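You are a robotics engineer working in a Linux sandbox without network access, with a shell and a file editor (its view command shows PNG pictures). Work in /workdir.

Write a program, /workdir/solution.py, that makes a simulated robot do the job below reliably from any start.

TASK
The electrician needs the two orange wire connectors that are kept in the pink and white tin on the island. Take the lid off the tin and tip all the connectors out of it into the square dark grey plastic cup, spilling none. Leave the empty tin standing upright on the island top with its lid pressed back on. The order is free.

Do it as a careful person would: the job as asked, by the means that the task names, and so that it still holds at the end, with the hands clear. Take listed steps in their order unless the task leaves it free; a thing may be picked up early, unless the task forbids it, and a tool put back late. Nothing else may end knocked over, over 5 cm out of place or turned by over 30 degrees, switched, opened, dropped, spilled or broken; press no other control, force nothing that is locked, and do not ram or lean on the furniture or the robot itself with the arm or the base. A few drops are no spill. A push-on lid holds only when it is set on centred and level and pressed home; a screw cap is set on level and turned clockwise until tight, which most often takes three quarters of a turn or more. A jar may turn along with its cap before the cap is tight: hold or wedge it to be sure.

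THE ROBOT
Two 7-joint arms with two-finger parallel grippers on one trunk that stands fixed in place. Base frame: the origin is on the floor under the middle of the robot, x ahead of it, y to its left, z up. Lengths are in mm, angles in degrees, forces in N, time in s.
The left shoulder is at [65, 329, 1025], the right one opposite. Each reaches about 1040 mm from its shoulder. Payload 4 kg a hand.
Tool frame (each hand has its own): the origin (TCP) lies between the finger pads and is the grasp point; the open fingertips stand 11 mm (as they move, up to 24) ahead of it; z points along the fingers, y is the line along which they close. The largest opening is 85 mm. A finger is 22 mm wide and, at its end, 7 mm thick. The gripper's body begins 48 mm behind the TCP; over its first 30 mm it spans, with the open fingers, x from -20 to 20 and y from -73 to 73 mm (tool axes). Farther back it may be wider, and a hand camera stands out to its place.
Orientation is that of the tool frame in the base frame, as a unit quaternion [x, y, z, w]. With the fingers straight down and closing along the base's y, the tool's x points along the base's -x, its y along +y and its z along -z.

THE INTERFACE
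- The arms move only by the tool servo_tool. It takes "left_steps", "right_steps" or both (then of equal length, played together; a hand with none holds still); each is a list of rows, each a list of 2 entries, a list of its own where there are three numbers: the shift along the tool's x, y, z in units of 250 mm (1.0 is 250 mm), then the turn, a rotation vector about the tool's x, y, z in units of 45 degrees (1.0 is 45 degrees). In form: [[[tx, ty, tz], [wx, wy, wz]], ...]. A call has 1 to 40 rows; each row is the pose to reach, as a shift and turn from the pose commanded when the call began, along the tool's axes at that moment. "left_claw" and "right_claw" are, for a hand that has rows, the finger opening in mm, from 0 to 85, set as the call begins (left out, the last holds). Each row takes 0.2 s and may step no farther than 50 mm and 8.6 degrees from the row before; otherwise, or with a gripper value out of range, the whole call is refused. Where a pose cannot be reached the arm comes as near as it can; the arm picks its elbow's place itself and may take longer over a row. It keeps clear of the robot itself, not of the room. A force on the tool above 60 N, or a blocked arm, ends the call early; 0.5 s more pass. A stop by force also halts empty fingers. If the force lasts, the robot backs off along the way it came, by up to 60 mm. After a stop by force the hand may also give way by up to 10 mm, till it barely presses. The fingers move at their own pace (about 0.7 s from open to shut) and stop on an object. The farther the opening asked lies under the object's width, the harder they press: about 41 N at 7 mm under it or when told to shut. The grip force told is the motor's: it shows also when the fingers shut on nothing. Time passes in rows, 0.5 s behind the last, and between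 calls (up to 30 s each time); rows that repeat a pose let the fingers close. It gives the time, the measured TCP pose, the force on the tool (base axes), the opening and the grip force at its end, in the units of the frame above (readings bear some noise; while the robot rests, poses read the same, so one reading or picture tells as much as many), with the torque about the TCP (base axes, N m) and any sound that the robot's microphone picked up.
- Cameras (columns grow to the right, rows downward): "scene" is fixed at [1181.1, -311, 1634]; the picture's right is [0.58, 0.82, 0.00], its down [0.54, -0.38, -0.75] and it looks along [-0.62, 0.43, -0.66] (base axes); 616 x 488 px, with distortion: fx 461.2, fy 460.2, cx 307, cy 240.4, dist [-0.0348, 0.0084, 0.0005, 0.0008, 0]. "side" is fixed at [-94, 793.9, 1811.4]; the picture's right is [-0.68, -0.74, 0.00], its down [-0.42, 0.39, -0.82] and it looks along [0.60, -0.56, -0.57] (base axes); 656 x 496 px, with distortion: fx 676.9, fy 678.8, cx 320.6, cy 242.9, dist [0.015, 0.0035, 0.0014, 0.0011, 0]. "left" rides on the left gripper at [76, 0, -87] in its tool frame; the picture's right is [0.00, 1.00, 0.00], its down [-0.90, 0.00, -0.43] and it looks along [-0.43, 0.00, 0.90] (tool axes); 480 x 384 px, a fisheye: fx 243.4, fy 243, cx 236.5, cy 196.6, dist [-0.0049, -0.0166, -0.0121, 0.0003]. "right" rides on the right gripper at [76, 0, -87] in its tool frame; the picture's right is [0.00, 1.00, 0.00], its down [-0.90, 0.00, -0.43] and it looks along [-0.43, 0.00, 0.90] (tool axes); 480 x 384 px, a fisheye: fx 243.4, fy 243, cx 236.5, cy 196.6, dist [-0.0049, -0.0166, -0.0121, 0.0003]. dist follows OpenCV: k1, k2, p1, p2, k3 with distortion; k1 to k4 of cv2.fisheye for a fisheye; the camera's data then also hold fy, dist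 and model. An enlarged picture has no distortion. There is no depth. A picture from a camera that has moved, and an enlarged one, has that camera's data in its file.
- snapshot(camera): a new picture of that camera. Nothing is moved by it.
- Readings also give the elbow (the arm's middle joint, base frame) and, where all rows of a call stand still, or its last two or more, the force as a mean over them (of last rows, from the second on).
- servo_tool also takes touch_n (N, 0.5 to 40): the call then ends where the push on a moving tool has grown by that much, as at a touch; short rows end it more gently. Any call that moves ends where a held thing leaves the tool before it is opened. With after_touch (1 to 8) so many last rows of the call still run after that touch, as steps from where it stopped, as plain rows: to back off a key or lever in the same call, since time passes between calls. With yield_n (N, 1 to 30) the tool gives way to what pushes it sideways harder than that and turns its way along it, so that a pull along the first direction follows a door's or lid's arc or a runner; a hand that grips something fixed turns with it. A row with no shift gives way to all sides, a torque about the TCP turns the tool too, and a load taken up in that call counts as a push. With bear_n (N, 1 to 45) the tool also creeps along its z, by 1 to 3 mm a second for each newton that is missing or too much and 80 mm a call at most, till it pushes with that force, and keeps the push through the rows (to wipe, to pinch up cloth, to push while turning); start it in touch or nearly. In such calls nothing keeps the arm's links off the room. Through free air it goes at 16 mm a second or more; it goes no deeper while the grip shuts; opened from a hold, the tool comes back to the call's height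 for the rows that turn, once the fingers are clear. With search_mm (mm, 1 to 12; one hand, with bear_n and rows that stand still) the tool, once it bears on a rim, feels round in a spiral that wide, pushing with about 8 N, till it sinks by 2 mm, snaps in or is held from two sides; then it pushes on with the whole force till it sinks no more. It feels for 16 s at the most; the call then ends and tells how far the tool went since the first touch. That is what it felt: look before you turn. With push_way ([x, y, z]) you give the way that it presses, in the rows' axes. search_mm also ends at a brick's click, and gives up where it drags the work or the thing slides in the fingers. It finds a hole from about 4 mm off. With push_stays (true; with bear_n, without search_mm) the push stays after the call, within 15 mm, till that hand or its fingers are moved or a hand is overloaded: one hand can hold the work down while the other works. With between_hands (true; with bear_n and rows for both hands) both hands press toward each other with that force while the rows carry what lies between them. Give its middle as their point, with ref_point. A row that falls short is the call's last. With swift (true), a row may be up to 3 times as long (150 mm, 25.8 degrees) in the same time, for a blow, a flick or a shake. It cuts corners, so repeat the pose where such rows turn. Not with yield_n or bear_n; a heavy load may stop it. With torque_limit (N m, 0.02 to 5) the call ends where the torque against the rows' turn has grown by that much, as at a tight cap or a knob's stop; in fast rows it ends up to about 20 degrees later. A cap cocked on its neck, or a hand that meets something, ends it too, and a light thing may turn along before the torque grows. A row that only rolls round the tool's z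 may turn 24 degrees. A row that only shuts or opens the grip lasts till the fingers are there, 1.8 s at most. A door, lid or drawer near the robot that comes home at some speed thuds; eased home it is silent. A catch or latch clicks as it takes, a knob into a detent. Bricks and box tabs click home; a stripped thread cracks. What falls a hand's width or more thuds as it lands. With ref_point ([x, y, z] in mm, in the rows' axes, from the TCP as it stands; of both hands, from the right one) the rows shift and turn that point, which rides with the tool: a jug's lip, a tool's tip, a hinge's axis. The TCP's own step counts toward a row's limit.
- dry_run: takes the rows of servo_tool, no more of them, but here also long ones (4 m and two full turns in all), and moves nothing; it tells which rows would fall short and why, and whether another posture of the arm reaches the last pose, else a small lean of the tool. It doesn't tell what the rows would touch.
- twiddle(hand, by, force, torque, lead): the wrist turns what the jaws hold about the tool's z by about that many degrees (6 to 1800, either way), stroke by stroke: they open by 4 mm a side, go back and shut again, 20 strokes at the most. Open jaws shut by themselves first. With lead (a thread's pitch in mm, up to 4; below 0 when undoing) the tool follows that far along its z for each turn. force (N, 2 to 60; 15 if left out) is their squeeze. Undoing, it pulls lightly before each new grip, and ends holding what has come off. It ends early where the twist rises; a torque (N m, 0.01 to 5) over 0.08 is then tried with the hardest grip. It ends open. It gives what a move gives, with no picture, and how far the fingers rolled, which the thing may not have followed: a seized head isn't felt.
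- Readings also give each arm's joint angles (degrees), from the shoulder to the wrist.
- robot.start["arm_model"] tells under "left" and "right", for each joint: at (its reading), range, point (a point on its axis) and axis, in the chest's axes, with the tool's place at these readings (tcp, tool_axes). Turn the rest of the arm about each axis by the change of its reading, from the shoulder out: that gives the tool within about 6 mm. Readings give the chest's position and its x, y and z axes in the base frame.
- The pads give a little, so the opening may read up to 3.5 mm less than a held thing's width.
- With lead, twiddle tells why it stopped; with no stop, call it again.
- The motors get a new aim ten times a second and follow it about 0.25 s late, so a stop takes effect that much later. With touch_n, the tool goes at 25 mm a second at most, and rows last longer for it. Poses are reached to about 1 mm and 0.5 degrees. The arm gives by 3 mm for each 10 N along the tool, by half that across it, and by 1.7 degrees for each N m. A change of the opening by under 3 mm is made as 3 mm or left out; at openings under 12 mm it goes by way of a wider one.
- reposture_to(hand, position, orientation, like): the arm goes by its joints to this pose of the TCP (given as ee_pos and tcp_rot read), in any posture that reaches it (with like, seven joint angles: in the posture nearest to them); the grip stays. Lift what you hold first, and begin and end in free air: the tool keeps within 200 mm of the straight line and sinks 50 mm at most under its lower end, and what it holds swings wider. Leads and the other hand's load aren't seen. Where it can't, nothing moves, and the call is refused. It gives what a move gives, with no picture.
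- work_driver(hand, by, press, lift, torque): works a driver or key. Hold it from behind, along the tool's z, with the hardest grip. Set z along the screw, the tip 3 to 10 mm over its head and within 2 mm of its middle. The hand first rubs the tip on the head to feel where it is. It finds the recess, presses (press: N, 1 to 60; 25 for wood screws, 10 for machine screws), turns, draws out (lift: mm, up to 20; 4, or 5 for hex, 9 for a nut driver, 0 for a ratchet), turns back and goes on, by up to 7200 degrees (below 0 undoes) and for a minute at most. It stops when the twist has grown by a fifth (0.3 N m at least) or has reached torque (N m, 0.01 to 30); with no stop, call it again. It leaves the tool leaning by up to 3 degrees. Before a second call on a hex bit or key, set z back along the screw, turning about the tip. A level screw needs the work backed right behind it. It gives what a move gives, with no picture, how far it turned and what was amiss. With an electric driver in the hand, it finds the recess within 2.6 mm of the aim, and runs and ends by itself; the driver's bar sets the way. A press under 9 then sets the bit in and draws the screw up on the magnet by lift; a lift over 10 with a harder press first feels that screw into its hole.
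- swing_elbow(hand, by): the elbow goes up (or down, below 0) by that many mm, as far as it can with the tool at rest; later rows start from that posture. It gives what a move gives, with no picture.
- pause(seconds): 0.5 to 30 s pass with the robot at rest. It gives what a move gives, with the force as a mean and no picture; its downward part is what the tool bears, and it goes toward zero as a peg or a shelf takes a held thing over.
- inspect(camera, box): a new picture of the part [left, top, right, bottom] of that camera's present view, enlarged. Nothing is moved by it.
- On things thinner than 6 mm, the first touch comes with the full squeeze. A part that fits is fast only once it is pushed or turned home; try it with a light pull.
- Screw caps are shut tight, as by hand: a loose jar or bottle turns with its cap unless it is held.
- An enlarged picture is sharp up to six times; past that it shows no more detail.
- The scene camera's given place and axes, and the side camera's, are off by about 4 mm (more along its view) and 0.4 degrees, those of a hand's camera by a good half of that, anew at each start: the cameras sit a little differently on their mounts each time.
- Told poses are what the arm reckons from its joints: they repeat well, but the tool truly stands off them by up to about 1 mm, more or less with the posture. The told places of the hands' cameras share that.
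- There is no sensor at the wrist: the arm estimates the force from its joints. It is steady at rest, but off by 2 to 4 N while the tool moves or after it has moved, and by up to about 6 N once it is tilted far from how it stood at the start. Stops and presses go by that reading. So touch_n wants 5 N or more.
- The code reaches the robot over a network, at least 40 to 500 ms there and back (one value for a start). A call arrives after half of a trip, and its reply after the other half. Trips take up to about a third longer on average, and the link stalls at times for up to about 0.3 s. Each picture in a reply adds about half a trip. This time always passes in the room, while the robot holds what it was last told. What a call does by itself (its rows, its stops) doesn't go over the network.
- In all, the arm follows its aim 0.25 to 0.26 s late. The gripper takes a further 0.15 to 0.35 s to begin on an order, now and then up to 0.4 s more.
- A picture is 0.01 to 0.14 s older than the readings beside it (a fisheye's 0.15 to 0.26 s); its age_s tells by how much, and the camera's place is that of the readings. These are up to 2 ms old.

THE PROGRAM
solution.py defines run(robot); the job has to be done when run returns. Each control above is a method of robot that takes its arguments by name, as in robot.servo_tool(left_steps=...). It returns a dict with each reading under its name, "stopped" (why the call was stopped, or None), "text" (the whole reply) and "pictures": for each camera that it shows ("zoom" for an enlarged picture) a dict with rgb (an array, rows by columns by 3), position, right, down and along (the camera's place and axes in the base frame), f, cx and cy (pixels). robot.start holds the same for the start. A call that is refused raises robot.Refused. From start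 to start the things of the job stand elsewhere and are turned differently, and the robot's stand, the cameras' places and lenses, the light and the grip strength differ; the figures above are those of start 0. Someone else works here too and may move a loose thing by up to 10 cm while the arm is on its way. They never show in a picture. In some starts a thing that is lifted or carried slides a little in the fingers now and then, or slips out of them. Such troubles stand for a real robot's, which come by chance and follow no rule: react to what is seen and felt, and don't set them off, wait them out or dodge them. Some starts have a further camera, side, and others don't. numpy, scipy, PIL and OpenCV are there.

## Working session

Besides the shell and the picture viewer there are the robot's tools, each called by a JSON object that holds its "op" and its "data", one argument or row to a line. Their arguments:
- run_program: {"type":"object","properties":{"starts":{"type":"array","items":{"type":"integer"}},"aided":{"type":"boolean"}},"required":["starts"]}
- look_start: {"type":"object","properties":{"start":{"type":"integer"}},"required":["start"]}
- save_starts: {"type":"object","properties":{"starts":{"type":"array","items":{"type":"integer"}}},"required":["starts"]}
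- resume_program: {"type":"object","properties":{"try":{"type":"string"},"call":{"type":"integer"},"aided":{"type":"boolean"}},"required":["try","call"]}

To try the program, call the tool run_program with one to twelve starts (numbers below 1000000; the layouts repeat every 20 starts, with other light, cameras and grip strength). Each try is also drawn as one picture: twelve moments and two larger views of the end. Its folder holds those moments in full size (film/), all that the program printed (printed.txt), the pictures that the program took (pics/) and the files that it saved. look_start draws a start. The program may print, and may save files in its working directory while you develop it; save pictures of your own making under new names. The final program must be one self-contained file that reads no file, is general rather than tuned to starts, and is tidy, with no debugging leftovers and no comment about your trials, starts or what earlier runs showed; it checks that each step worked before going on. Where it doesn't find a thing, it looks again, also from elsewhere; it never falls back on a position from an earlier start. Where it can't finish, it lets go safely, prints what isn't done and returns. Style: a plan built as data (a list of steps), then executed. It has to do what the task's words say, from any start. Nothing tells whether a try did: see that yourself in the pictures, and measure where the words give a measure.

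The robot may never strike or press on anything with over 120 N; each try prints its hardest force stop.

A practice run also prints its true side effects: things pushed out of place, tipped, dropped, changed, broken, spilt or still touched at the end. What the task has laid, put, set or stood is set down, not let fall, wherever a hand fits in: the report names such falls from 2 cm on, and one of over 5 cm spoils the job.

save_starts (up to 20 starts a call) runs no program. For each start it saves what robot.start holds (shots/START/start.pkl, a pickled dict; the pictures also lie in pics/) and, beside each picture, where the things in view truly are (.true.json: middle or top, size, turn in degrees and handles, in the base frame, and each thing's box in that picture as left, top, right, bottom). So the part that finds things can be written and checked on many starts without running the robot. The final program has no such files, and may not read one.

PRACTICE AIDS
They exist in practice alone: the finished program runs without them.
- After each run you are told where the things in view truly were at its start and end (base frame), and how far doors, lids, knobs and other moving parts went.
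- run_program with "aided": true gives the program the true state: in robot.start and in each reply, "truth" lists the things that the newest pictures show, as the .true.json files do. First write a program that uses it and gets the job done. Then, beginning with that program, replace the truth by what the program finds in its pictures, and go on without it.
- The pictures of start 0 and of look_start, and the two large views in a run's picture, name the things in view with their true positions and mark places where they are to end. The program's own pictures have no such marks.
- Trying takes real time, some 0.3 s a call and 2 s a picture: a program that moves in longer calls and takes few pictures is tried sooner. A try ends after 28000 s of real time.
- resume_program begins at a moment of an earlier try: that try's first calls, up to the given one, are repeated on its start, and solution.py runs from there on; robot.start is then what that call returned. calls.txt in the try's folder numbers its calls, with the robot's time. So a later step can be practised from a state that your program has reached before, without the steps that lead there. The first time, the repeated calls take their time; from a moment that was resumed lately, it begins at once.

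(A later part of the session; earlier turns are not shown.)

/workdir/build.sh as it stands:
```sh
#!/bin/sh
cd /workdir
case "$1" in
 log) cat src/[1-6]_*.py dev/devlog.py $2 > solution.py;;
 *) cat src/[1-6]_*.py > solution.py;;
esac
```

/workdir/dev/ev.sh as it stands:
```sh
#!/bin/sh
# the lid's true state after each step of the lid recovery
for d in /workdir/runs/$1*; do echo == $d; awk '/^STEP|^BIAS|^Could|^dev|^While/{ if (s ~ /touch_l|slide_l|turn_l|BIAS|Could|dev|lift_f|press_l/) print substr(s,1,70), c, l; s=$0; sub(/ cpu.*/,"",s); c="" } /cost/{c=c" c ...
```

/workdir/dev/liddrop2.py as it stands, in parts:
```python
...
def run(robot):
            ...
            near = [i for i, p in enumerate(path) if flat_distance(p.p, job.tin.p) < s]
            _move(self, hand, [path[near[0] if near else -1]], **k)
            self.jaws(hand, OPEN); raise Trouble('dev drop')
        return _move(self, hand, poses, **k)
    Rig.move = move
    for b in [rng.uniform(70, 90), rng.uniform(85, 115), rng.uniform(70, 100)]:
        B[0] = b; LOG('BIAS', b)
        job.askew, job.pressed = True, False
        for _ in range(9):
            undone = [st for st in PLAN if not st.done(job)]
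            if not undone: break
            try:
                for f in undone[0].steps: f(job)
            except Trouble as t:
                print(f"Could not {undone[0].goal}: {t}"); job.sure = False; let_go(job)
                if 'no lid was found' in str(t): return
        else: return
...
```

```bash
cd /workdir && dev/ev.sh 035
```

```text
== /workdir/runs/035_start224
BIAS 0  c7.0 tin[554,160,946]y90t0 lid[549,442,899]y90t180
BIAS plan  tin[554,160,946]y90t0 lid[549,442,899]y90t180
STEP touch_lid  c0.1 tin[554,160,946]y90t0 lid[549,442,899]y90t180
STEP slide_lid_clear  tin[554,160,946]y90t0 lid[549,442,899]y90t180
STEP turn_lid_over  c7.4 tin[554,160,946]y90t0 lid[549,442,899]y90t0
STEP touch_lid  c0.1 tin[554,160,946]y90t0 lid[549,442,899]y90t0
STEP slide_lid_clear  tin[554,160,946]y90t0 lid[549,442,899]y90t0
BIAS 1  c7.6 c0.1 tin[554,160,946]y90t0 lid[553,262,899]y91t180
BIAS plan  tin[554,160,946]y90t0 lid[553,262,899]y91t180
STEP touch_lid  c7.0 tin[554,160,946]y90t0 lid[553,262,899]y91t180
STEP slide_lid_clear  c5.4 tin[554,160,946]y90t0 lid[550,351,899]y92t180
STEP turn_lid_over  c4.5 tin[554,160,946]y90t0 lid[550,348,899]y92t0
STEP touch_lid  c0.2 tin[554,160,946]y90t0 lid[550,348,899]y92t0
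STEP slide_lid_clear  tin[554,160,946]y90t0 lid[550,348,899]y92t0
STEP press_lid  c0.0 tin[555,158,946]y90t0 lid[555,158,997]y90t0
STEP clear_worker tin[555,158,946]y90t0 lid[555,158,997]y90t0
== /workdir/runs/035_start233
BIAS 0  c52.8 NEARglue16 NEARglue-2 NEARglue-2 NEARglue-3 tin[683,210,946]y89t0 lid[581,347,899]y87t0
dev stopped in row 6 (left hand): the held thing left the tool; the co  tin[683,210,946]y89t0 lid[581,347,899]y87t0
BIAS plan  tin[683,210,946]y89t0 lid[581,347,899]y87t0
STEP touch_lid  c0.5 tin[683,210,946]y89t0 lid[581,347,899]y87t0
STEP slide_lid_clear  tin[683,210,946]y89t0 lid[581,347,899]y87t0
BIAS 1  c18.8 tin[683,210,946]y89t0 lid[585,331,899]y93t0
dev stopped in row 5 (left hand): the held thing left the tool; the co  tin[683,210,946]y89t0 lid[585,331,899]y93t0
BIAS plan  tin[683,210,946]y89t0 lid[585,331,899]y93t0
STEP touch_lid  c0.1 tin[683,210,946]y89t0 lid[585,331,899]y93t0
STEP slide_lid_clear  tin[683,210,946]y89t0 lid[585,331,899]y93t0
STEP press_lid  c1.0 tin[684,209,946]y89t0 lid[684,209,997]y89t0
STEP clear_worker tin[684,209,946]y89t0 lid[684,209,997]y89t0
== /workdir/runs/035_start238
BIAS 0  c4.6 tin[578,161,946]y91t0 lid[551,419,899]y91t180
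BIAS plan  tin[578,161,946]y91t0 lid[551,419,899]y91t180
STEP touch_lid  c0.1 tin[578,161,946]y91t0 lid[551,419,899]y91t180
STEP slide_lid_clear  tin[578,161,946]y91t0 lid[551,419,899]y91t180
STEP turn_lid_over  c4.8 tin[578,161,946]y91t0 lid[551,416,899]y91t0
STEP touch_lid  c0.1 tin[578,161,946]y91t0 lid[551,416,899]y91t0
STEP slide_lid_clear  tin[578,161,946]y91t0 lid[551,416,899]y91t0
BIAS 1  c4.5 c0.2 NEARglue18 tin[578,161,946]y91t0 lid[569,266,899]y92t180
BIAS plan  tin[578,161,946]y91t0 lid[569,266,899]y92t180
STEP touch_lid  c5.6 tin[578,161,946]y91t0 lid[569,265,899]y92t180
STEP slide_lid_clear  c7.6 NEARglue21 tin[578,161,946]y91t0 lid[556,351,899]y92t180
STEP turn_lid_over  c5.8 tin[578,161,946]y91t0 lid[556,350,899]y92t0
STEP touch_lid  c0.1 tin[578,161,946]y91t0 lid[556,350,899]y92t0
STEP slide_lid_clear  tin[578,161,946]y91t0 lid[556,350,899]y92t0
STEP press_lid  c0.0 tin[579,160,946]y91t0 lid[579,160,997]y90t0
STEP clear_worker tin[579,160,946]y91t0 lid[579,160,997]y90t0
== /workdir/runs/035_start240
BIAS 0  c10.5 tin[583,211,946]y89t0 lid[547,472,899]y-90t180
BIAS plan  tin[583,211,946]y89t0 lid[547,472,899]y-90t180
STEP touch_lid  c0.1 tin[583,211,946]y89t0 lid[547,472,899]y-90t180
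STEP slide_lid_clear  tin[583,211,946]y89t0 lid[547,472,899]y-90t180
STEP turn_lid_over  c11.1 tin[583,211,946]y89t0 lid[545,470,899]y-90t0
STEP touch_lid  c0.1 tin[583,211,946]y89t0 lid[545,470,899]y-90t0
STEP slide_lid_clear  tin[583,211,946]y89t0 lid[545,470,899]y-90t0
BIAS 1  c10.7 c0.1 tin[583,211,946]y89t0 lid[567,321,899]y-88t180
BIAS plan  tin[583,211,946]y89t0 lid[567,321,899]y-88t180
STEP touch_lid  c2.8 tin[583,211,946]y89t0 lid[567,321,899]y-88t180
STEP slide_lid_clear  c7.4 NEARglue22 tin[583,211,946]y89t0 lid[555,413,899]y-88t180
STEP turn_lid_over  c11.4 tin[583,211,946]y89t0 lid[554,412,899]y-88t0
STEP touch_lid  c0.5 tin[583,211,946]y89t0 lid[554,412,899]y-88t0
STEP slide_lid_clear  tin[583,211,946]y89t0 lid[554,412,899]y-88t0
STEP press_lid  c0.0 tin[586,209,946]y88t0 lid[586,209,997]y-92t0
STEP clear_worker tin[586,209,946]y88t0 lid[586,209,997]y-92t0
```

```bash
cd /workdir && sed -i 's/for _ in range(9)/for _ in range(14)/' dev/liddrop2.py && ./build.sh log dev/liddrop2.py
```

```text
(no output)
```

{"op": "run_program", "data": {
  "starts": [221,229,242,243,245,248],
  "aided": true
}}

```text
start 221: the program ran to its end; ended at 203 s after 128 calls; force stops 0; side effects: tea tin/cap on the floor; picture: runs/036_start221/film.png
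truly, at the start (base frame, mm): tea tin middle [630.0, 202.0, 946.0], turned 90.0 degrees; parts cup middle [814.0, 169.0, 932.0], turned 46.0 degrees; island top top [1000.0, -50.0, 890.0], turned 90.0 degrees; fitting list middle [575.0, -145.0, 893.0], its own corners [[662.0, 8.0, 893.0], [448.0, -22.0, 893.0], [487.0, -298.0, 893.0], [701.0, -268.0, 893.0]], 100% lying open; lid middle [630.0, 202.0, 997.0], turned 90.0 degrees; clipboard middle [577.0, -163.0, 896.0], turned -172.0 degrees
truly, at the end (base frame, mm): tea tin middle [630.0, 202.0, 946.0], turned 90.0 degrees; parts cup middle [814.0, 169.0, 932.0], turned 46.0 degrees; island top top [1000.0, -50.0, 890.0], turned 90.0 degrees; glue bottle middle [688.0, 378.0, 982.0], turned 55.0 degrees; tape measure middle [793.0, 389.0, 929.0], turned 80.0 degrees; first clipboard clip middle [597.0, -304.0, 908.0], turned to -0.0 degrees (shut 0.0, open 30.0); red tape measure hook middle [797.0, 410.0, 901.0], slid to -0.0 (shut 0.0, open 75.0); clipboard middle [577.0, -163.0, 896.0], turned -172.0 degrees; fitting list middle [575.0, -145.0, 893.0], its own corners [[662.0, 8.0, 893.0], [448.0, -22.0, 893.0], [487.0, -298.0, 893.0], [701.0, -268.0, 893.0]], 100% lying open
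truly, parts that move: first clipboard clip turns from 0 (shut) to 30 (open) degrees: -0 at the start, -0 to -0 on the way, -0 at the end; red tape measure hook slides from 0 (shut) to 75 (open) mm: -0 at the start, -0 to -0 on the way, -0 at the end; island pan unit upper drawer slides from 0 (shut) to 454 (open) mm: 0 at the start, 0 to 0 on the way, -0 at the end; yellow tape measure hook slides from 0 (shut) to 75 (open) mm: -0 at the start, -0 to -0 on the way, -0 at the end; island pan unit centre drawer slides from 0 (shut) to 454 (open) mm: 0 at the start, 0 to 0 on the way, 0 at the end; island linen unit upper drawer slides from 0 (shut) to 454 (open) mm: 0 at the start, 0 to 0 on the way, 0 at the end
Could not set the lid on the empty tin: dev drop
Could not find the tin and its lid: no lid was found

start 229: the program ran to its end; ended at 617 s after 370 calls; force stops 0; side effects: tea tin/cap on the floor; picture: runs/036_start229/film.png
truly, at the start (base frame, mm): tea tin middle [593.0, 160.0, 946.0], turned 90.0 degrees; parts cup middle [840.0, 34.0, 932.0], turned -19.0 degrees; island top top [1000.0, -50.0, 890.0], turned 90.0 degrees; lid middle [593.0, 160.0, 997.0], turned 90.0 degrees; fitting list middle [575.0, -145.0, 893.0], its own corners [[662.0, 8.0, 893.0], [448.0, -22.0, 893.0], [487.0, -298.0, 893.0], [701.0, -268.0, 893.0]], 100% lying open; clipboard middle [577.0, -163.0, 896.0], turned -172.0 degrees; first clipboard clip middle [597.0, -304.0, 908.0], turned to -0.0 degrees (shut 0.0, open 30.0)
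truly, at the end (base frame, mm): tea tin middle [601.0, 158.0, 946.0], turned 87.0 degrees; parts cup middle [840.0, 34.0, 932.0], turned -19.0 degrees; island top top [1000.0, -50.0, 890.0], turned 90.0 degrees; glue bottle middle [688.0, 378.0, 982.0], turned 55.0 degrees; first clipboard clip middle [597.0, -304.0, 908.0], turned to -0.0 degrees (shut 0.0, open 30.0); clipboard middle [577.0, -163.0, 896.0], turned -172.0 degrees; tape measure middle [793.0, 389.0, 929.0], turned 80.0 degrees; fitting list middle [575.0, -145.0, 893.0], its own corners [[662.0, 8.0, 893.0], [448.0, -22.0, 893.0], [487.0, -298.0, 893.0], [701.0, -268.0, 893.0]], 100% lying open; tape roll middle [889.0, -101.0, 908.0], turned 90.0 degrees
truly, parts that move: first clipboard clip turns from 0 (shut) to 30 (open) degrees: -0 at the start, -0 to -0 on the way, -0 at the end; island pan unit upper drawer slides from 0 (shut) to 454 (open) mm: 0 at the start, 0 to 0 on the way, 0 at the end; yellow tape measure hook slides from 0 (shut) to 75 (open) mm: -0 at the start, -0 to -0 on the way, -0 at the end; island pan unit centre drawer slides from 0 (shut) to 454 (open) mm: 0 at the start, 0 to 0 on the way, 0 at the end; island linen unit upper drawer slides from 0 (shut) to 454 (open) mm: 0 at the start, 0 to 0 on the way, 0 at the end; red tape measure hook slides from 0 (shut) to 75 (open) mm: -0 at the start, -0 to -0 on the way, -0 at the end
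Could not take the lid off: stopped in row 17 (left hand): the held thing left the tool; the commanded pose is now the measured one
Could not set the lid on the empty tin: stopped in row 7 (left hand): the held thing left the tool; the commanded pose is now the measured one
round done
Could not set the lid on the empty tin: dev drop
round done
Could not set the lid on the empty tin: dev drop
Could not find the tin and its lid: no lid was found

start 242: the program ran to its end; ended at 675 s after 433 calls; force stops 0; side effects: tea tin/cap was dropped, not set down; picture: runs/036_start242/film.png
truly, at the start (base frame, mm): tea tin middle [572.0, 160.0, 946.0], turned 90.0 degrees; parts cup middle [804.0, 39.0, 932.0], turned 48.0 degrees; island top top [1000.0, -50.0, 890.0], turned 90.0 degrees; lid middle [572.0, 160.0, 997.0], turned 90.0 degrees; fitting list middle [575.0, -145.0, 893.0], its own corners [[662.0, 8.0, 893.0], [448.0, -22.0, 893.0], [487.0, -298.0, 893.0], [701.0, -268.0, 893.0]], 100% lying open; clipboard middle [577.0, -163.0, 896.0], turned -172.0 degrees
truly, at the end (base frame, mm): tea tin middle [583.0, 152.0, 946.0], turned 91.0 degrees; parts cup middle [804.0, 39.0, 932.0], turned 48.0 degrees; island top top [1000.0, -50.0, 890.0], turned 90.0 degrees; lid middle [583.0, 152.0, 997.0], turned 1.0 degrees; glue bottle middle [688.0, 377.0, 982.0], turned 55.0 degrees; first clipboard clip middle [597.0, -304.0, 908.0], turned to -0.0 degrees (shut 0.0, open 30.0); clipboard middle [577.0, -163.0, 896.0], turned -172.0 degrees; fitting list middle [575.0, -145.0, 893.0], its own corners [[662.0, 8.0, 893.0], [448.0, -22.0, 893.0], [487.0, -298.0, 893.0], [701.0, -268.0, 893.0]], 100% lying open; tape measure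 middle [793.0, 389.0, 929.0], turned 80.0 degrees; island pan unit upper drawer middle [648.0, 222.0, 775.0], slid to 0.0 (shut 0.0, open 454.0)
truly, parts that move: first clipboard clip turns from 0 (shut) to 30 (open) degrees: -0 at the start, -0 to -0 on the way, -0 at the end; red tape measure hook slides from 0 (shut) to 75 (open) mm: -0 at the start, -0 to -0 on the way, -0 at the end; island pan unit upper drawer slides from 0 (shut) to 454 (open) mm: 0 at the start, 0 to 0 on the way, 0 at the end; island pan unit centre drawer slides from 0 (shut) to 454 (open) mm: 0 at the start, 0 to 0 on the way, 0 at the end; island linen unit upper drawer slides from 0 (shut) to 454 (open) mm: 0 at the start, 0 to 0 on the way, 0 at the end; yellow tape measure hook slides from 0 (shut) to 75 (open) mm: -0 at the start, -0 to -0 on the way, -0 at the end
Could not set the lid on the empty tin: dev drop
round done
Could not set the lid on the empty tin: dev drop
round done
Could not set the lid on the empty tin: dev drop
round done

start 243: the program ran to its end; ended at 186 s after 121 calls; force stops 0; side effects: tea tin/cap on the floor; picture: runs/036_start243/film.png
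truly, at the start (base frame, mm): tea tin middle [630.0, 282.0, 946.0], turned 90.0 degrees; parts cup middle [905.0, 295.0, 932.0], turned 12.0 degrees; island top top [1000.0, -50.0, 890.0], turned 90.0 degrees; fitting list middle [575.0, -145.0, 893.0], its own corners [[662.0, 8.0, 893.0], [448.0, -22.0, 893.0], [487.0, -298.0, 893.0], [701.0, -268.0, 893.0]], 100% lying open; clipboard middle [577.0, -163.0, 896.0], turned -172.0 degrees
truly, at the end (base frame, mm): tea tin middle [632.0, 283.0, 946.0], turned 89.0 degrees; parts cup middle [905.0, 295.0, 932.0], turned 12.0 degrees; island top top [1000.0, -50.0, 890.0], turned 90.0 degrees; glue bottle middle [688.0, 377.0, 982.0], turned 55.0 degrees; tape measure middle [793.0, 389.0, 929.0], turned 80.0 degrees; first clipboard clip middle [597.0, -304.0, 908.0], turned to -0.0 degrees (shut 0.0, open 30.0); red tape measure hook middle [797.0, 410.0, 901.0], slid to -0.0 (shut 0.0, open 75.0); clipboard middle [577.0, -163.0, 896.0], turned -172.0 degrees; fitting list middle [575.0, -145.0, 893.0], its own corners [[662.0, 8.0, 893.0], [448.0, -22.0, 893.0], [487.0, -298.0, 893.0], [701.0, -268.0, 893.0]], 100% lying open
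truly, parts that move: first clipboard clip turns from 0 (shut) to 30 (open) degrees: -0 at the start, -0 to -0 on the way, -0 at the end; red tape measure hook slides from 0 (shut) to 75 (open) mm: -0 at the start, -0 to -0 on the way, -0 at the end; island pan unit upper drawer slides from 0 (shut) to 454 (open) mm: 0 at the start, 0 to 0 on the way, 0 at the end; island pan unit centre drawer slides from 0 (shut) to 454 (open) mm: 0 at the start, 0 to 0 on the way, 0 at the end; island linen unit upper drawer slides from 0 (shut) to 454 (open) mm: 0 at the start, 0 to 0 on the way, 0 at the end
Could not set the lid on the empty tin: dev drop
Could not find the tin and its lid: no lid was found

start 245: the program ran to its end; ended at 238 s after 123 calls; force stops 0; side effects: tea tin/cap on the floor; picture: runs/036_start245/film.png
truly, at the start (base frame, mm): tea tin middle [630.0, 302.0, 946.0], turned 90.0 degrees; parts cup middle [780.0, 180.0, 932.0], turned -141.0 degrees; island top top [1000.0, 0.0, 890.0], turned 90.0 degrees; lid middle [630.0, 302.0, 997.0], turned 90.0 degrees; fitting list middle [575.0, -95.0, 893.0], its own corners [[662.0, 58.0, 893.0], [448.0, 28.0, 893.0], [487.0, -248.0, 893.0], [701.0, -218.0, 893.0]], 100% lying open; clipboard middle [577.0, -113.0, 896.0], turned -172.0 degrees; first clipboard clip middle [597.0, -254.0, 908.0], turned to -0.0 degrees (shut 0.0, open 30.0)
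truly, at the end (base frame, mm): tea tin middle [630.0, 303.0, 946.0], turned 90.0 degrees; parts cup middle [780.0, 180.0, 932.0], turned -141.0 degrees; island top top [1000.0, 0.0, 890.0], turned 90.0 degrees; glue bottle middle [688.0, 427.0, 982.0], turned 55.0 degrees; tape measure middle [793.0, 439.0, 929.0], turned 80.0 degrees; first clipboard clip middle [597.0, -254.0, 908.0], turned to -0.0 degrees (shut 0.0, open 30.0); clipboard middle [577.0, -113.0, 896.0], turned -172.0 degrees; fitting list middle [575.0, -95.0, 893.0], its own corners [[662.0, 58.0, 893.0], [448.0, 28.0, 893.0], [487.0, -248.0, 893.0], [701.0, -218.0, 893.0]], 100% lying open
truly, parts that move: first clipboard clip turns from 0 (shut) to 30 (open) degrees: -0 at the start, -0 to -0 on the way, -0 at the end; island pan unit upper drawer slides from 0 (shut) to 454 (open) mm: 0 at the start, 0 to 0 on the way, -0 at the end; island pan unit centre drawer slides from 0 (shut) to 454 (open) mm: 0 at the start, 0 to 0 on the way, 0 at the end; island linen unit upper drawer slides from 0 (shut) to 454 (open) mm: 0 at the start, 0 to 0 on the way, 0 at the end; red tape measure hook slides from 0 (shut) to 75 (open) mm: -0 at the start, -0 to -0 on the way, -0 at the end
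Could not set the lid on the empty tin: dev drop
Could not find the tin and its lid: no lid was found

start 248: the program ran to its end; ended at 667 s after 428 calls; force stops 0; side effects: none; picture: runs/036_start248/film.png
truly, at the start (base frame, mm): tea tin middle [579.0, 210.0, 946.0], turned 90.0 degrees; parts cup middle [742.0, 154.0, 932.0], turned -112.0 degrees; island top top [1000.0, 0.0, 890.0], turned 90.0 degrees; lid middle [579.0, 210.0, 997.0], turned 90.0 degrees; fitting list middle [575.0, -95.0, 893.0], its own corners [[662.0, 58.0, 893.0], [448.0, 28.0, 893.0], [487.0, -248.0, 893.0], [701.0, -218.0, 893.0]], 100% lying open; clipboard middle [577.0, -113.0, 896.0], turned -172.0 degrees; first clipboard clip middle [597.0, -254.0, 908.0], turned to -0.0 degrees (shut 0.0, open 30.0)
truly, at the end (base frame, mm): tea tin middle [588.0, 204.0, 946.0], turned 88.0 degrees; parts cup middle [742.0, 154.0, 932.0], turned -112.0 degrees; island top top [1000.0, 0.0, 890.0], turned 90.0 degrees; lid middle [588.0, 204.0, 997.0], turned 88.0 degrees; glue bottle middle [688.0, 428.0, 982.0], turned 55.0 degrees; first clipboard clip middle [597.0, -254.0, 908.0], turned to -0.0 degrees (shut 0.0, open 30.0); clipboard middle [577.0, -113.0, 896.0], turned -172.0 degrees; fitting list middle [575.0, -95.0, 893.0], its own corners [[662.0, 58.0, 893.0], [448.0, 28.0, 893.0], [487.0, -248.0, 893.0], [701.0, -218.0, 893.0]], 100% lying open; tape measure middle [793.0, 439.0, 929.0], turned 80.0 degrees; island pan unit upper drawer middle [648.0, 273.0, 775.0], slid to 0.0 (shut 0.0, open 454.0)
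truly, parts that move: first clipboard clip turns from 0 (shut) to 30 (open) degrees: -0 at the start, -0 to -0 on the way, -0 at the end; island pan unit upper drawer slides from 0 (shut) to 454 (open) mm: 0 at the start, 0 to 0 on the way, 0 at the end; yellow tape measure hook slides from 0 (shut) to 75 (open) mm: -0 at the start, -0 to -0 on the way, -0 at the end; island pan unit centre drawer slides from 0 (shut) to 454 (open) mm: 0 at the start, 0 to 0 on the way, 0 at the end; island linen unit upper drawer slides from 0 (shut) to 454 (open) mm: 0 at the start, 0 to 0 on the way, 0 at the end; red tape measure hook slides from 0 (shut) to 75 (open) mm: -0 at the start, -0 to -0 on the way, -0 at the end
Could not set the lid on the empty tin: stopped in row 5 (left hand): the held thing left the tool; the commanded pose is now the measured one
round done
Could not set the lid on the empty tin: dev drop
round done
Could not set the lid on the empty tin: dev drop
Could not set the lid on the empty tin: stopped in row 6 (left hand): the held thing left the tool; the commanded pose is now the measured one
round done
```

```bash
cd /workdir && dev/ev.sh 036 | sed 's/STEP //; s/Could not set the lid on the empty tin://'
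```

```text
== /workdir/runs/036_start221
BIAS 86.16385235006109  tin[630,202,946]y90t0 lid[630,202,997]y90t0
 dev drop  tin[630,202,946]y90t0 lid[592,276,1046]y90t0
Could not find the tin and its lid: no lid was found  tin[630,202,946]y90t0 lid[592,276,1046]y90t0
clear_helper tin[630,202,946]y90t0 lid[592,276,1046]y90t0
== /workdir/runs/036_start229
BIAS 72.54364673699824  tin[593,160,946]y90t0 lid[593,160,997]y90t0
Could not take the lid off: stopped in row 17 (left hand): the held th  tin[595,161,946]y89t0 lid[537,422,899]y89t1
touch_lid  c0.1 tin[595,161,946]y89t0 lid[537,422,899]y89t0
slide_lid_clear  tin[595,161,946]y89t0 lid[537,422,899]y89t0
 stopped in row 7 (left hand):   tin[595,161,946]y89t0 lid[563,296,901]y90t3
touch_lid  c0.3 tin[595,161,946]y89t0 lid[564,296,899]y90t0
slide_lid_clear  tin[595,161,946]y89t0 lid[564,296,899]y90t0
press_lid  c0.0 tin[597,158,946]y89t0 lid[597,158,997]y89t0
BIAS 101.07823818770817  tin[597,158,946]y89t0 lid[597,158,997]y89t0
 dev drop  tin[599,159,946]y88t0 lid[568,247,899]y87t0
touch_lid  c10.4 tin[599,159,946]y88t0 lid[568,247,899]y87t0
slide_lid_clear  c2.9 tin[599,159,946]y88t0 lid[546,314,899]y81t0
press_lid  c0.0 tin[600,157,946]y88t0 lid[600,157,997]y88t0
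BIAS 84.15905543392059  tin[600,157,946]y88t0 lid[600,157,997]y88t0
 dev drop  tin[601,158,946]y87t0 lid[414,377,719]y83t88
Could not find the tin and its lid: no lid was found  tin[601,158,946]y87t0 lid[414,377,719]y83t88
clear_helper tin[601,158,946]y87t0 lid[414,377,719]y83t88
== /workdir/runs/036_start242
BIAS 89.06036439828479  tin[572,160,946]y90t0 lid[572,160,997]y90t0
 dev drop  tin[573,160,946]y89t0 lid[569,247,899]y90t0
touch_lid  c14.0 tin[573,160,946]y89t0 lid[569,247,899]y90t0
slide_lid_clear  c15.3 tin[573,160,946]y89t0 lid[549,343,899]y89t0
press_lid  c0.0 tin[575,158,946]y90t0 lid[575,158,997]y90t0
BIAS 87.55207255148179  tin[575,158,946]y90t0 lid[575,158,997]y90t0
 dev drop  tin[575,158,946]y90t0 lid[553,239,899]y94t0
touch_lid  c14.0 tin[575,158,946]y90t0 lid[553,239,899]y94t0
slide_lid_clear  c16.4 NEARglue14 NEARglue16 tin[575,158,946]y90t0 lid[568,334,899]y99t0
press_lid  c0.3 tin[577,157,946]y90t0 lid[577,157,997]y90t0
BIAS 72.03544602407727  tin[577,157,946]y90t0 lid[577,157,997]y90t0
 dev drop  tin[577,157,946]y90t0 lid[549,274,899]y-152t180
touch_lid  c0.3 tin[577,157,946]y90t0 lid[549,274,899]y-152t180
slide_lid_clear  tin[577,157,946]y90t0 lid[549,274,899]y-152t180
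turn_lid_over  c0.0 tin[577,157,946]y90t0 lid[550,277,899]y27t0
touch_lid  c0.2 tin[577,157,946]y90t0 lid[550,277,899]y27t0
slide_lid_clear  tin[577,157,946]y90t0 lid[550,277,899]y27t0
press_lid  c0.1 tin[583,152,946]y91t0 lid[583,152,997]y1t0
clear_worker tin[583,152,946]y91t0 lid[583,152,997]y1t0
== /workdir/runs/036_start243
BIAS 79.12338828884837  tin[630,282,946]y90t0 lid[630,282,997]y90t0
 dev drop  tin[632,283,946]y89t0 lid[581,340,1047]y89t0
Could not find the tin and its lid: no lid was found  tin[632,283,946]y89t0 lid[581,340,1047]y89t0
clear_helper tin[632,283,946]y89t0 lid[581,340,1047]y89t0
== /workdir/runs/036_start245
BIAS 83.81169759890297  tin[630,302,946]y90t0 lid[630,302,997]y90t0
 dev drop  tin[630,303,946]y90t0 lid[553,335,1041]y90t0
Could not find the tin and its lid: no lid was found  tin[630,303,946]y90t0 lid[553,335,1041]y90t0
clear_helper tin[630,303,946]y90t0 lid[553,335,1041]y90t0
== /workdir/runs/036_start248
BIAS 88.19006737206364  tin[579,210,946]y90t0 lid[579,210,997]y90t0
 stopped in row 5 (left hand):   tin[580,211,946]y89t0 lid[556,395,900]y89t1
touch_lid  c0.2 tin[580,211,946]y89t0 lid[556,395,899]y89t0
slide_lid_clear  tin[580,211,946]y89t0 lid[556,395,899]y89t0
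press_lid  c0.1 tin[582,208,946]y89t0 lid[582,208,997]y89t0
BIAS 101.15971729363125  tin[582,208,946]y89t0 lid[582,208,997]y89t0
 dev drop  tin[583,208,946]y89t0 lid[564,304,899]y89t0
touch_lid  c8.4 tin[583,208,946]y89t0 lid[564,304,899]y89t0
slide_lid_clear  c3.5 tin[583,208,946]y89t0 lid[555,369,899]y86t0
press_lid  c0.1 tin[585,205,946]y89t0 lid[585,205,997]y89t0
BIAS 82.106543950705  tin[585,205,946]y89t0 lid[585,205,997]y89t0
 dev drop  tin[587,206,946]y88t0 lid[559,377,899]y-102t180
touch_lid  c0.2 tin[587,206,946]y88t0 lid[559,377,899]y-102t180
slide_lid_clear  tin[587,206,946]y88t0 lid[559,377,899]y-102t180
turn_lid_over  c11.9 tin[587,206,946]y88t0 lid[560,377,899]y77t0
touch_lid  c0.3 tin[587,206,946]y88t0 lid[560,377,899]y77t0
slide_lid_clear  tin[587,206,946]y88t0 lid[560,377,899]y77t0
 stopped in row 6 (left hand):   tin[587,206,946]y88t0 lid[558,376,899]y77t0
touch_lid  c0.1 tin[587,206,946]y88t0 lid[558,376,899]y77t0
slide_lid_clear  tin[587,206,946]y88t0 lid[559,376,899]y77t0
press_lid  c0.1 tin[588,204,946]y88t0 lid[588,204,997]y88t0
clear_worker tin[588,204,946]y88t0 lid[588,204,997]y88t0
```

```bash
cd /workdir && ./build.sh && cp -r src /tmp/src_037 && md5sum solution.py && wc -l solution.py && awk 'length>120{print FILENAME": "FNR}' solution.py; grep -nE "LOG|dev|truth|open\(|pickle" solution.py; python -m pyflakes solution.py 2>&1 | head; diff /tmp/solution_032.py solution.py
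```

```text
1ab6197cb492dff0be9b18a00b8d2c2d  solution.py
1529 solution.py
python3.13: No module named pyflakes
752c752
< HOLD_DIP = 15.0
---
> HOLD_DIP, LOW_DIP = 15.0, 29.0  # of the hand that steadies the tin, and of one that turns the lid over
765,766c765,768
< def lid_grip(lid, azimuth):
<     return lid.spun(azimuth - lid.yaw) @ Pose(LID_GRIP_HEIGHT * UP, hand_axes(0, 90))
---
> def lid_grip(lid, azimuth, dip=90.0):
>     """The tool's pose round the lid. A slanting hand grips higher, and nearer to itself."""
>     slant = np.cos(np.radians(dip))
>     return lid.spun(azimuth - lid.yaw) @ Pose((-20 * slant, 0, LID_GRIP_HEIGHT + 8 * slant), hand_axes(0, dip))
833a836
>         self.tumbled = self.upside_down = False  # the lid has fallen, and has been felt to lie the wrong way
843c846
<     def cost(self, hand, track, *without, load=()):
---
>     def cost(self, hand, track, *without, load=(), floor=ISLAND_TOP):
848c851
<         return arm.strain(track) + crowding(self.room.gap(arm.balls(track, load), self.things(*without)))
---
>         return arm.strain(track) + crowding(self.room.gap(arm.balls(track, load), self.things(*without), floor))
850c853
<     def best_posture(self, hand, pose, way_out=(), without=()):
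---
>     def best_posture(self, hand, pose, way_out=(), without=(), floor=ISLAND_TOP):
858c861,862
<                 options.append((self.cost(hand, track, *without) + np.abs(track[-1] - now).max() / 5, track[-1]))
---
>                 cost = self.cost(hand, track, *without, floor=floor)
>                 options.append((cost + np.abs(track[-1] - now).max() / 5, track[-1]))
1027a1032
>             self.tumbled = (self.tumbled or self.covered) and sighting.shape is not SHUT_TIN
1082a1088,1141
>     def lid_beside_tin(self):
>         return self.lid is not None and flat_distance(self.lid.p, self.tin.p) < 120
> 
>     def touch_lid(self):
>         """Set the shut fingertips on the fallen lid. They go deep into one that lies upside down."""
>         rig, hand, options = self.rig, self.worker, []
>         away = azimuth_of(self.lid.p - self.tin.p)
>         for azimuth in away + steps(180, 45):
>             top = Pose(self.lid.p + 8 * heading(away) + (LID_HEIGHT + SHUT_FINGERTIP) * UP, hand_axes(azimuth, 90))
>             options.append((*self.best_posture(hand, top, [top.raised(110)], ["lid"], floor=0), top))
>         q, top = cheapest(options, "the lid is out of reach")
>         self.travel(hand, top.raised(110), q)
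>         rig.jaws(hand, 0)
>         if not rig.feel(hand, top.raised(-LID_HEIGHT - 6), step=5) or rig.pose(hand).p[2] > top.p[2] + 30:
>             raise Trouble("the fingertips did not meet the lid")
>         self.tumbled, self.upside_down = False, rig.pose(hand).p[2] < top.p[2] - LID_HEIGHT / 2
> 
>     def slide_lid_clear(self):
>         """The open hand does not fit round a lid close to the tin, so the fingertips draw such a one away."""
>         rig, hand, arm = self.rig, self.worker, self.rig.arms[self.worker]
>         if self.lid_beside_tin():
>             here, options = rig.pose(hand), []
>             for place in self.lid_places():
>                 path = subdivide([here, here.shifted(place - self.lid.p)], 25, 8)
>                 swept = np.array([(*(self.lid.p + pose.p - here.p), 0.55 * LID_WIDTH) for pose in path])
>                 cost = self.cost(hand, arm.follow(path, rig.joints(hand)), "lid", floor=0) + len(path) / 2
>                 options.append((cost + crowding(self.room.gap(swept, self.things("lid"), floor=0), 20), place, path))
>             place, path = cheapest(options, "there is no free place to slide the lid to")
>             self.lid = standing(*place[:2], self.lid.yaw)
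>             rig.glide(hand, path[-1:], step=16, bear_n=10)
>         rig.move(hand, [rig.pose(hand).raised(110)], step=15)
>         rig.jaws(hand, OPEN)
> 
>     def turn_lid_over(self):
>         """Take the lid with the hand low, roll it half a turn, lean it on its edge and let it settle."""
>         rig, hand, arm = self.rig, self.worker, self.rig.arms[self.worker]
>         options = []
>         for lid, roll in product(quarter_turns(self.lid), (90, -90)):
>             grip = lid_grip(lid, lid.yaw, LOW_DIP)
>             over = grip.shifted(110 * UP + 25 * heading(lid.yaw))
>             way = [grip.raised(110), over.spun(roll), over.spun(2 * roll), over.spun(2 * roll).raised(-80)]
>             for q in arm.postures(way[0]):
>                 track = arm.follow(subdivide([way[0], grip, *way], 40, 15), q)
>                 options.append((self.cost(hand, track, "lid", floor=0), lid, way, q))
>         self.lid, way, q = cheapest(options, "there is no room to turn the lid over")
>         self.travel(hand, way[0], q)
>         self.lid = self.check_place(LID, self.lid, 15, least=0.5)
>         self.grip_lid(self.lid, self.lid.yaw, LOW_DIP)
>         self.carried, self.tumbled = LID, True
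>         rig.move(hand, way[:3], step=15)
>         if not rig.feel(hand, way[3].raised(-10), step=4):
>             raise Trouble("the lid's edge did not meet the island")
>         self.open_hand(100)
> 
1114c1173
<     def grip_lid(self, lid, azimuth):
---
>     def grip_lid(self, lid, azimuth, dip=90.0):
1118c1177
<         aim = lid_grip(lid, lid.yaw)
---
>         aim = lid_grip(lid, lid.yaw, dip)
1120c1179
<             rig.move(hand, [aim.drawn_back(26)], step=15)
---
>             rig.move(hand, [aim.shifted(26 * lid.R[:, 2])], step=15)
1143a1203,1206
>     def lid_places(self):
>         return [place for place in self.bare
>                 if 135 < flat_distance(place, self.tin.p) < 380 and flat_distance(place, self.cup.p) > 150]
> 
1148,1150c1211
<         for place, rise in product(self.bare, (0, 70)):
<             if not 135 < flat_distance(place, self.tin.p) < 380 or flat_distance(place, self.cup.p) < 150:
<                 continue
---
>         for place, rise in product(self.lid_places(), (0, 70)):
1310c1371
<             cost, q = self.best_posture(hand, grip.raised(35), [grip.raised(150)], ["lid"])
---
>             cost, q = self.best_posture(hand, grip, [grip.raised(150)], ["lid"], floor=0)
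1389c1450,1452
<         if self.holding() and self.carried is LID:
---
>         if self.carried is LID and not self.holding():
>             self.tumbled = True
>         elif self.carried is LID:
1422a1486,1489
>     Stage("feel the fallen lid and slide it clear", lambda job: not (job.tumbled or job.lid_beside_tin()),
>           [Job.touch_lid, Job.slide_lid_clear, Job.take_stock]),
>     Stage("turn the lid right way up", lambda job: job.covered or not job.upside_down,
>           [Job.turn_lid_over, Job.take_stock]),
```

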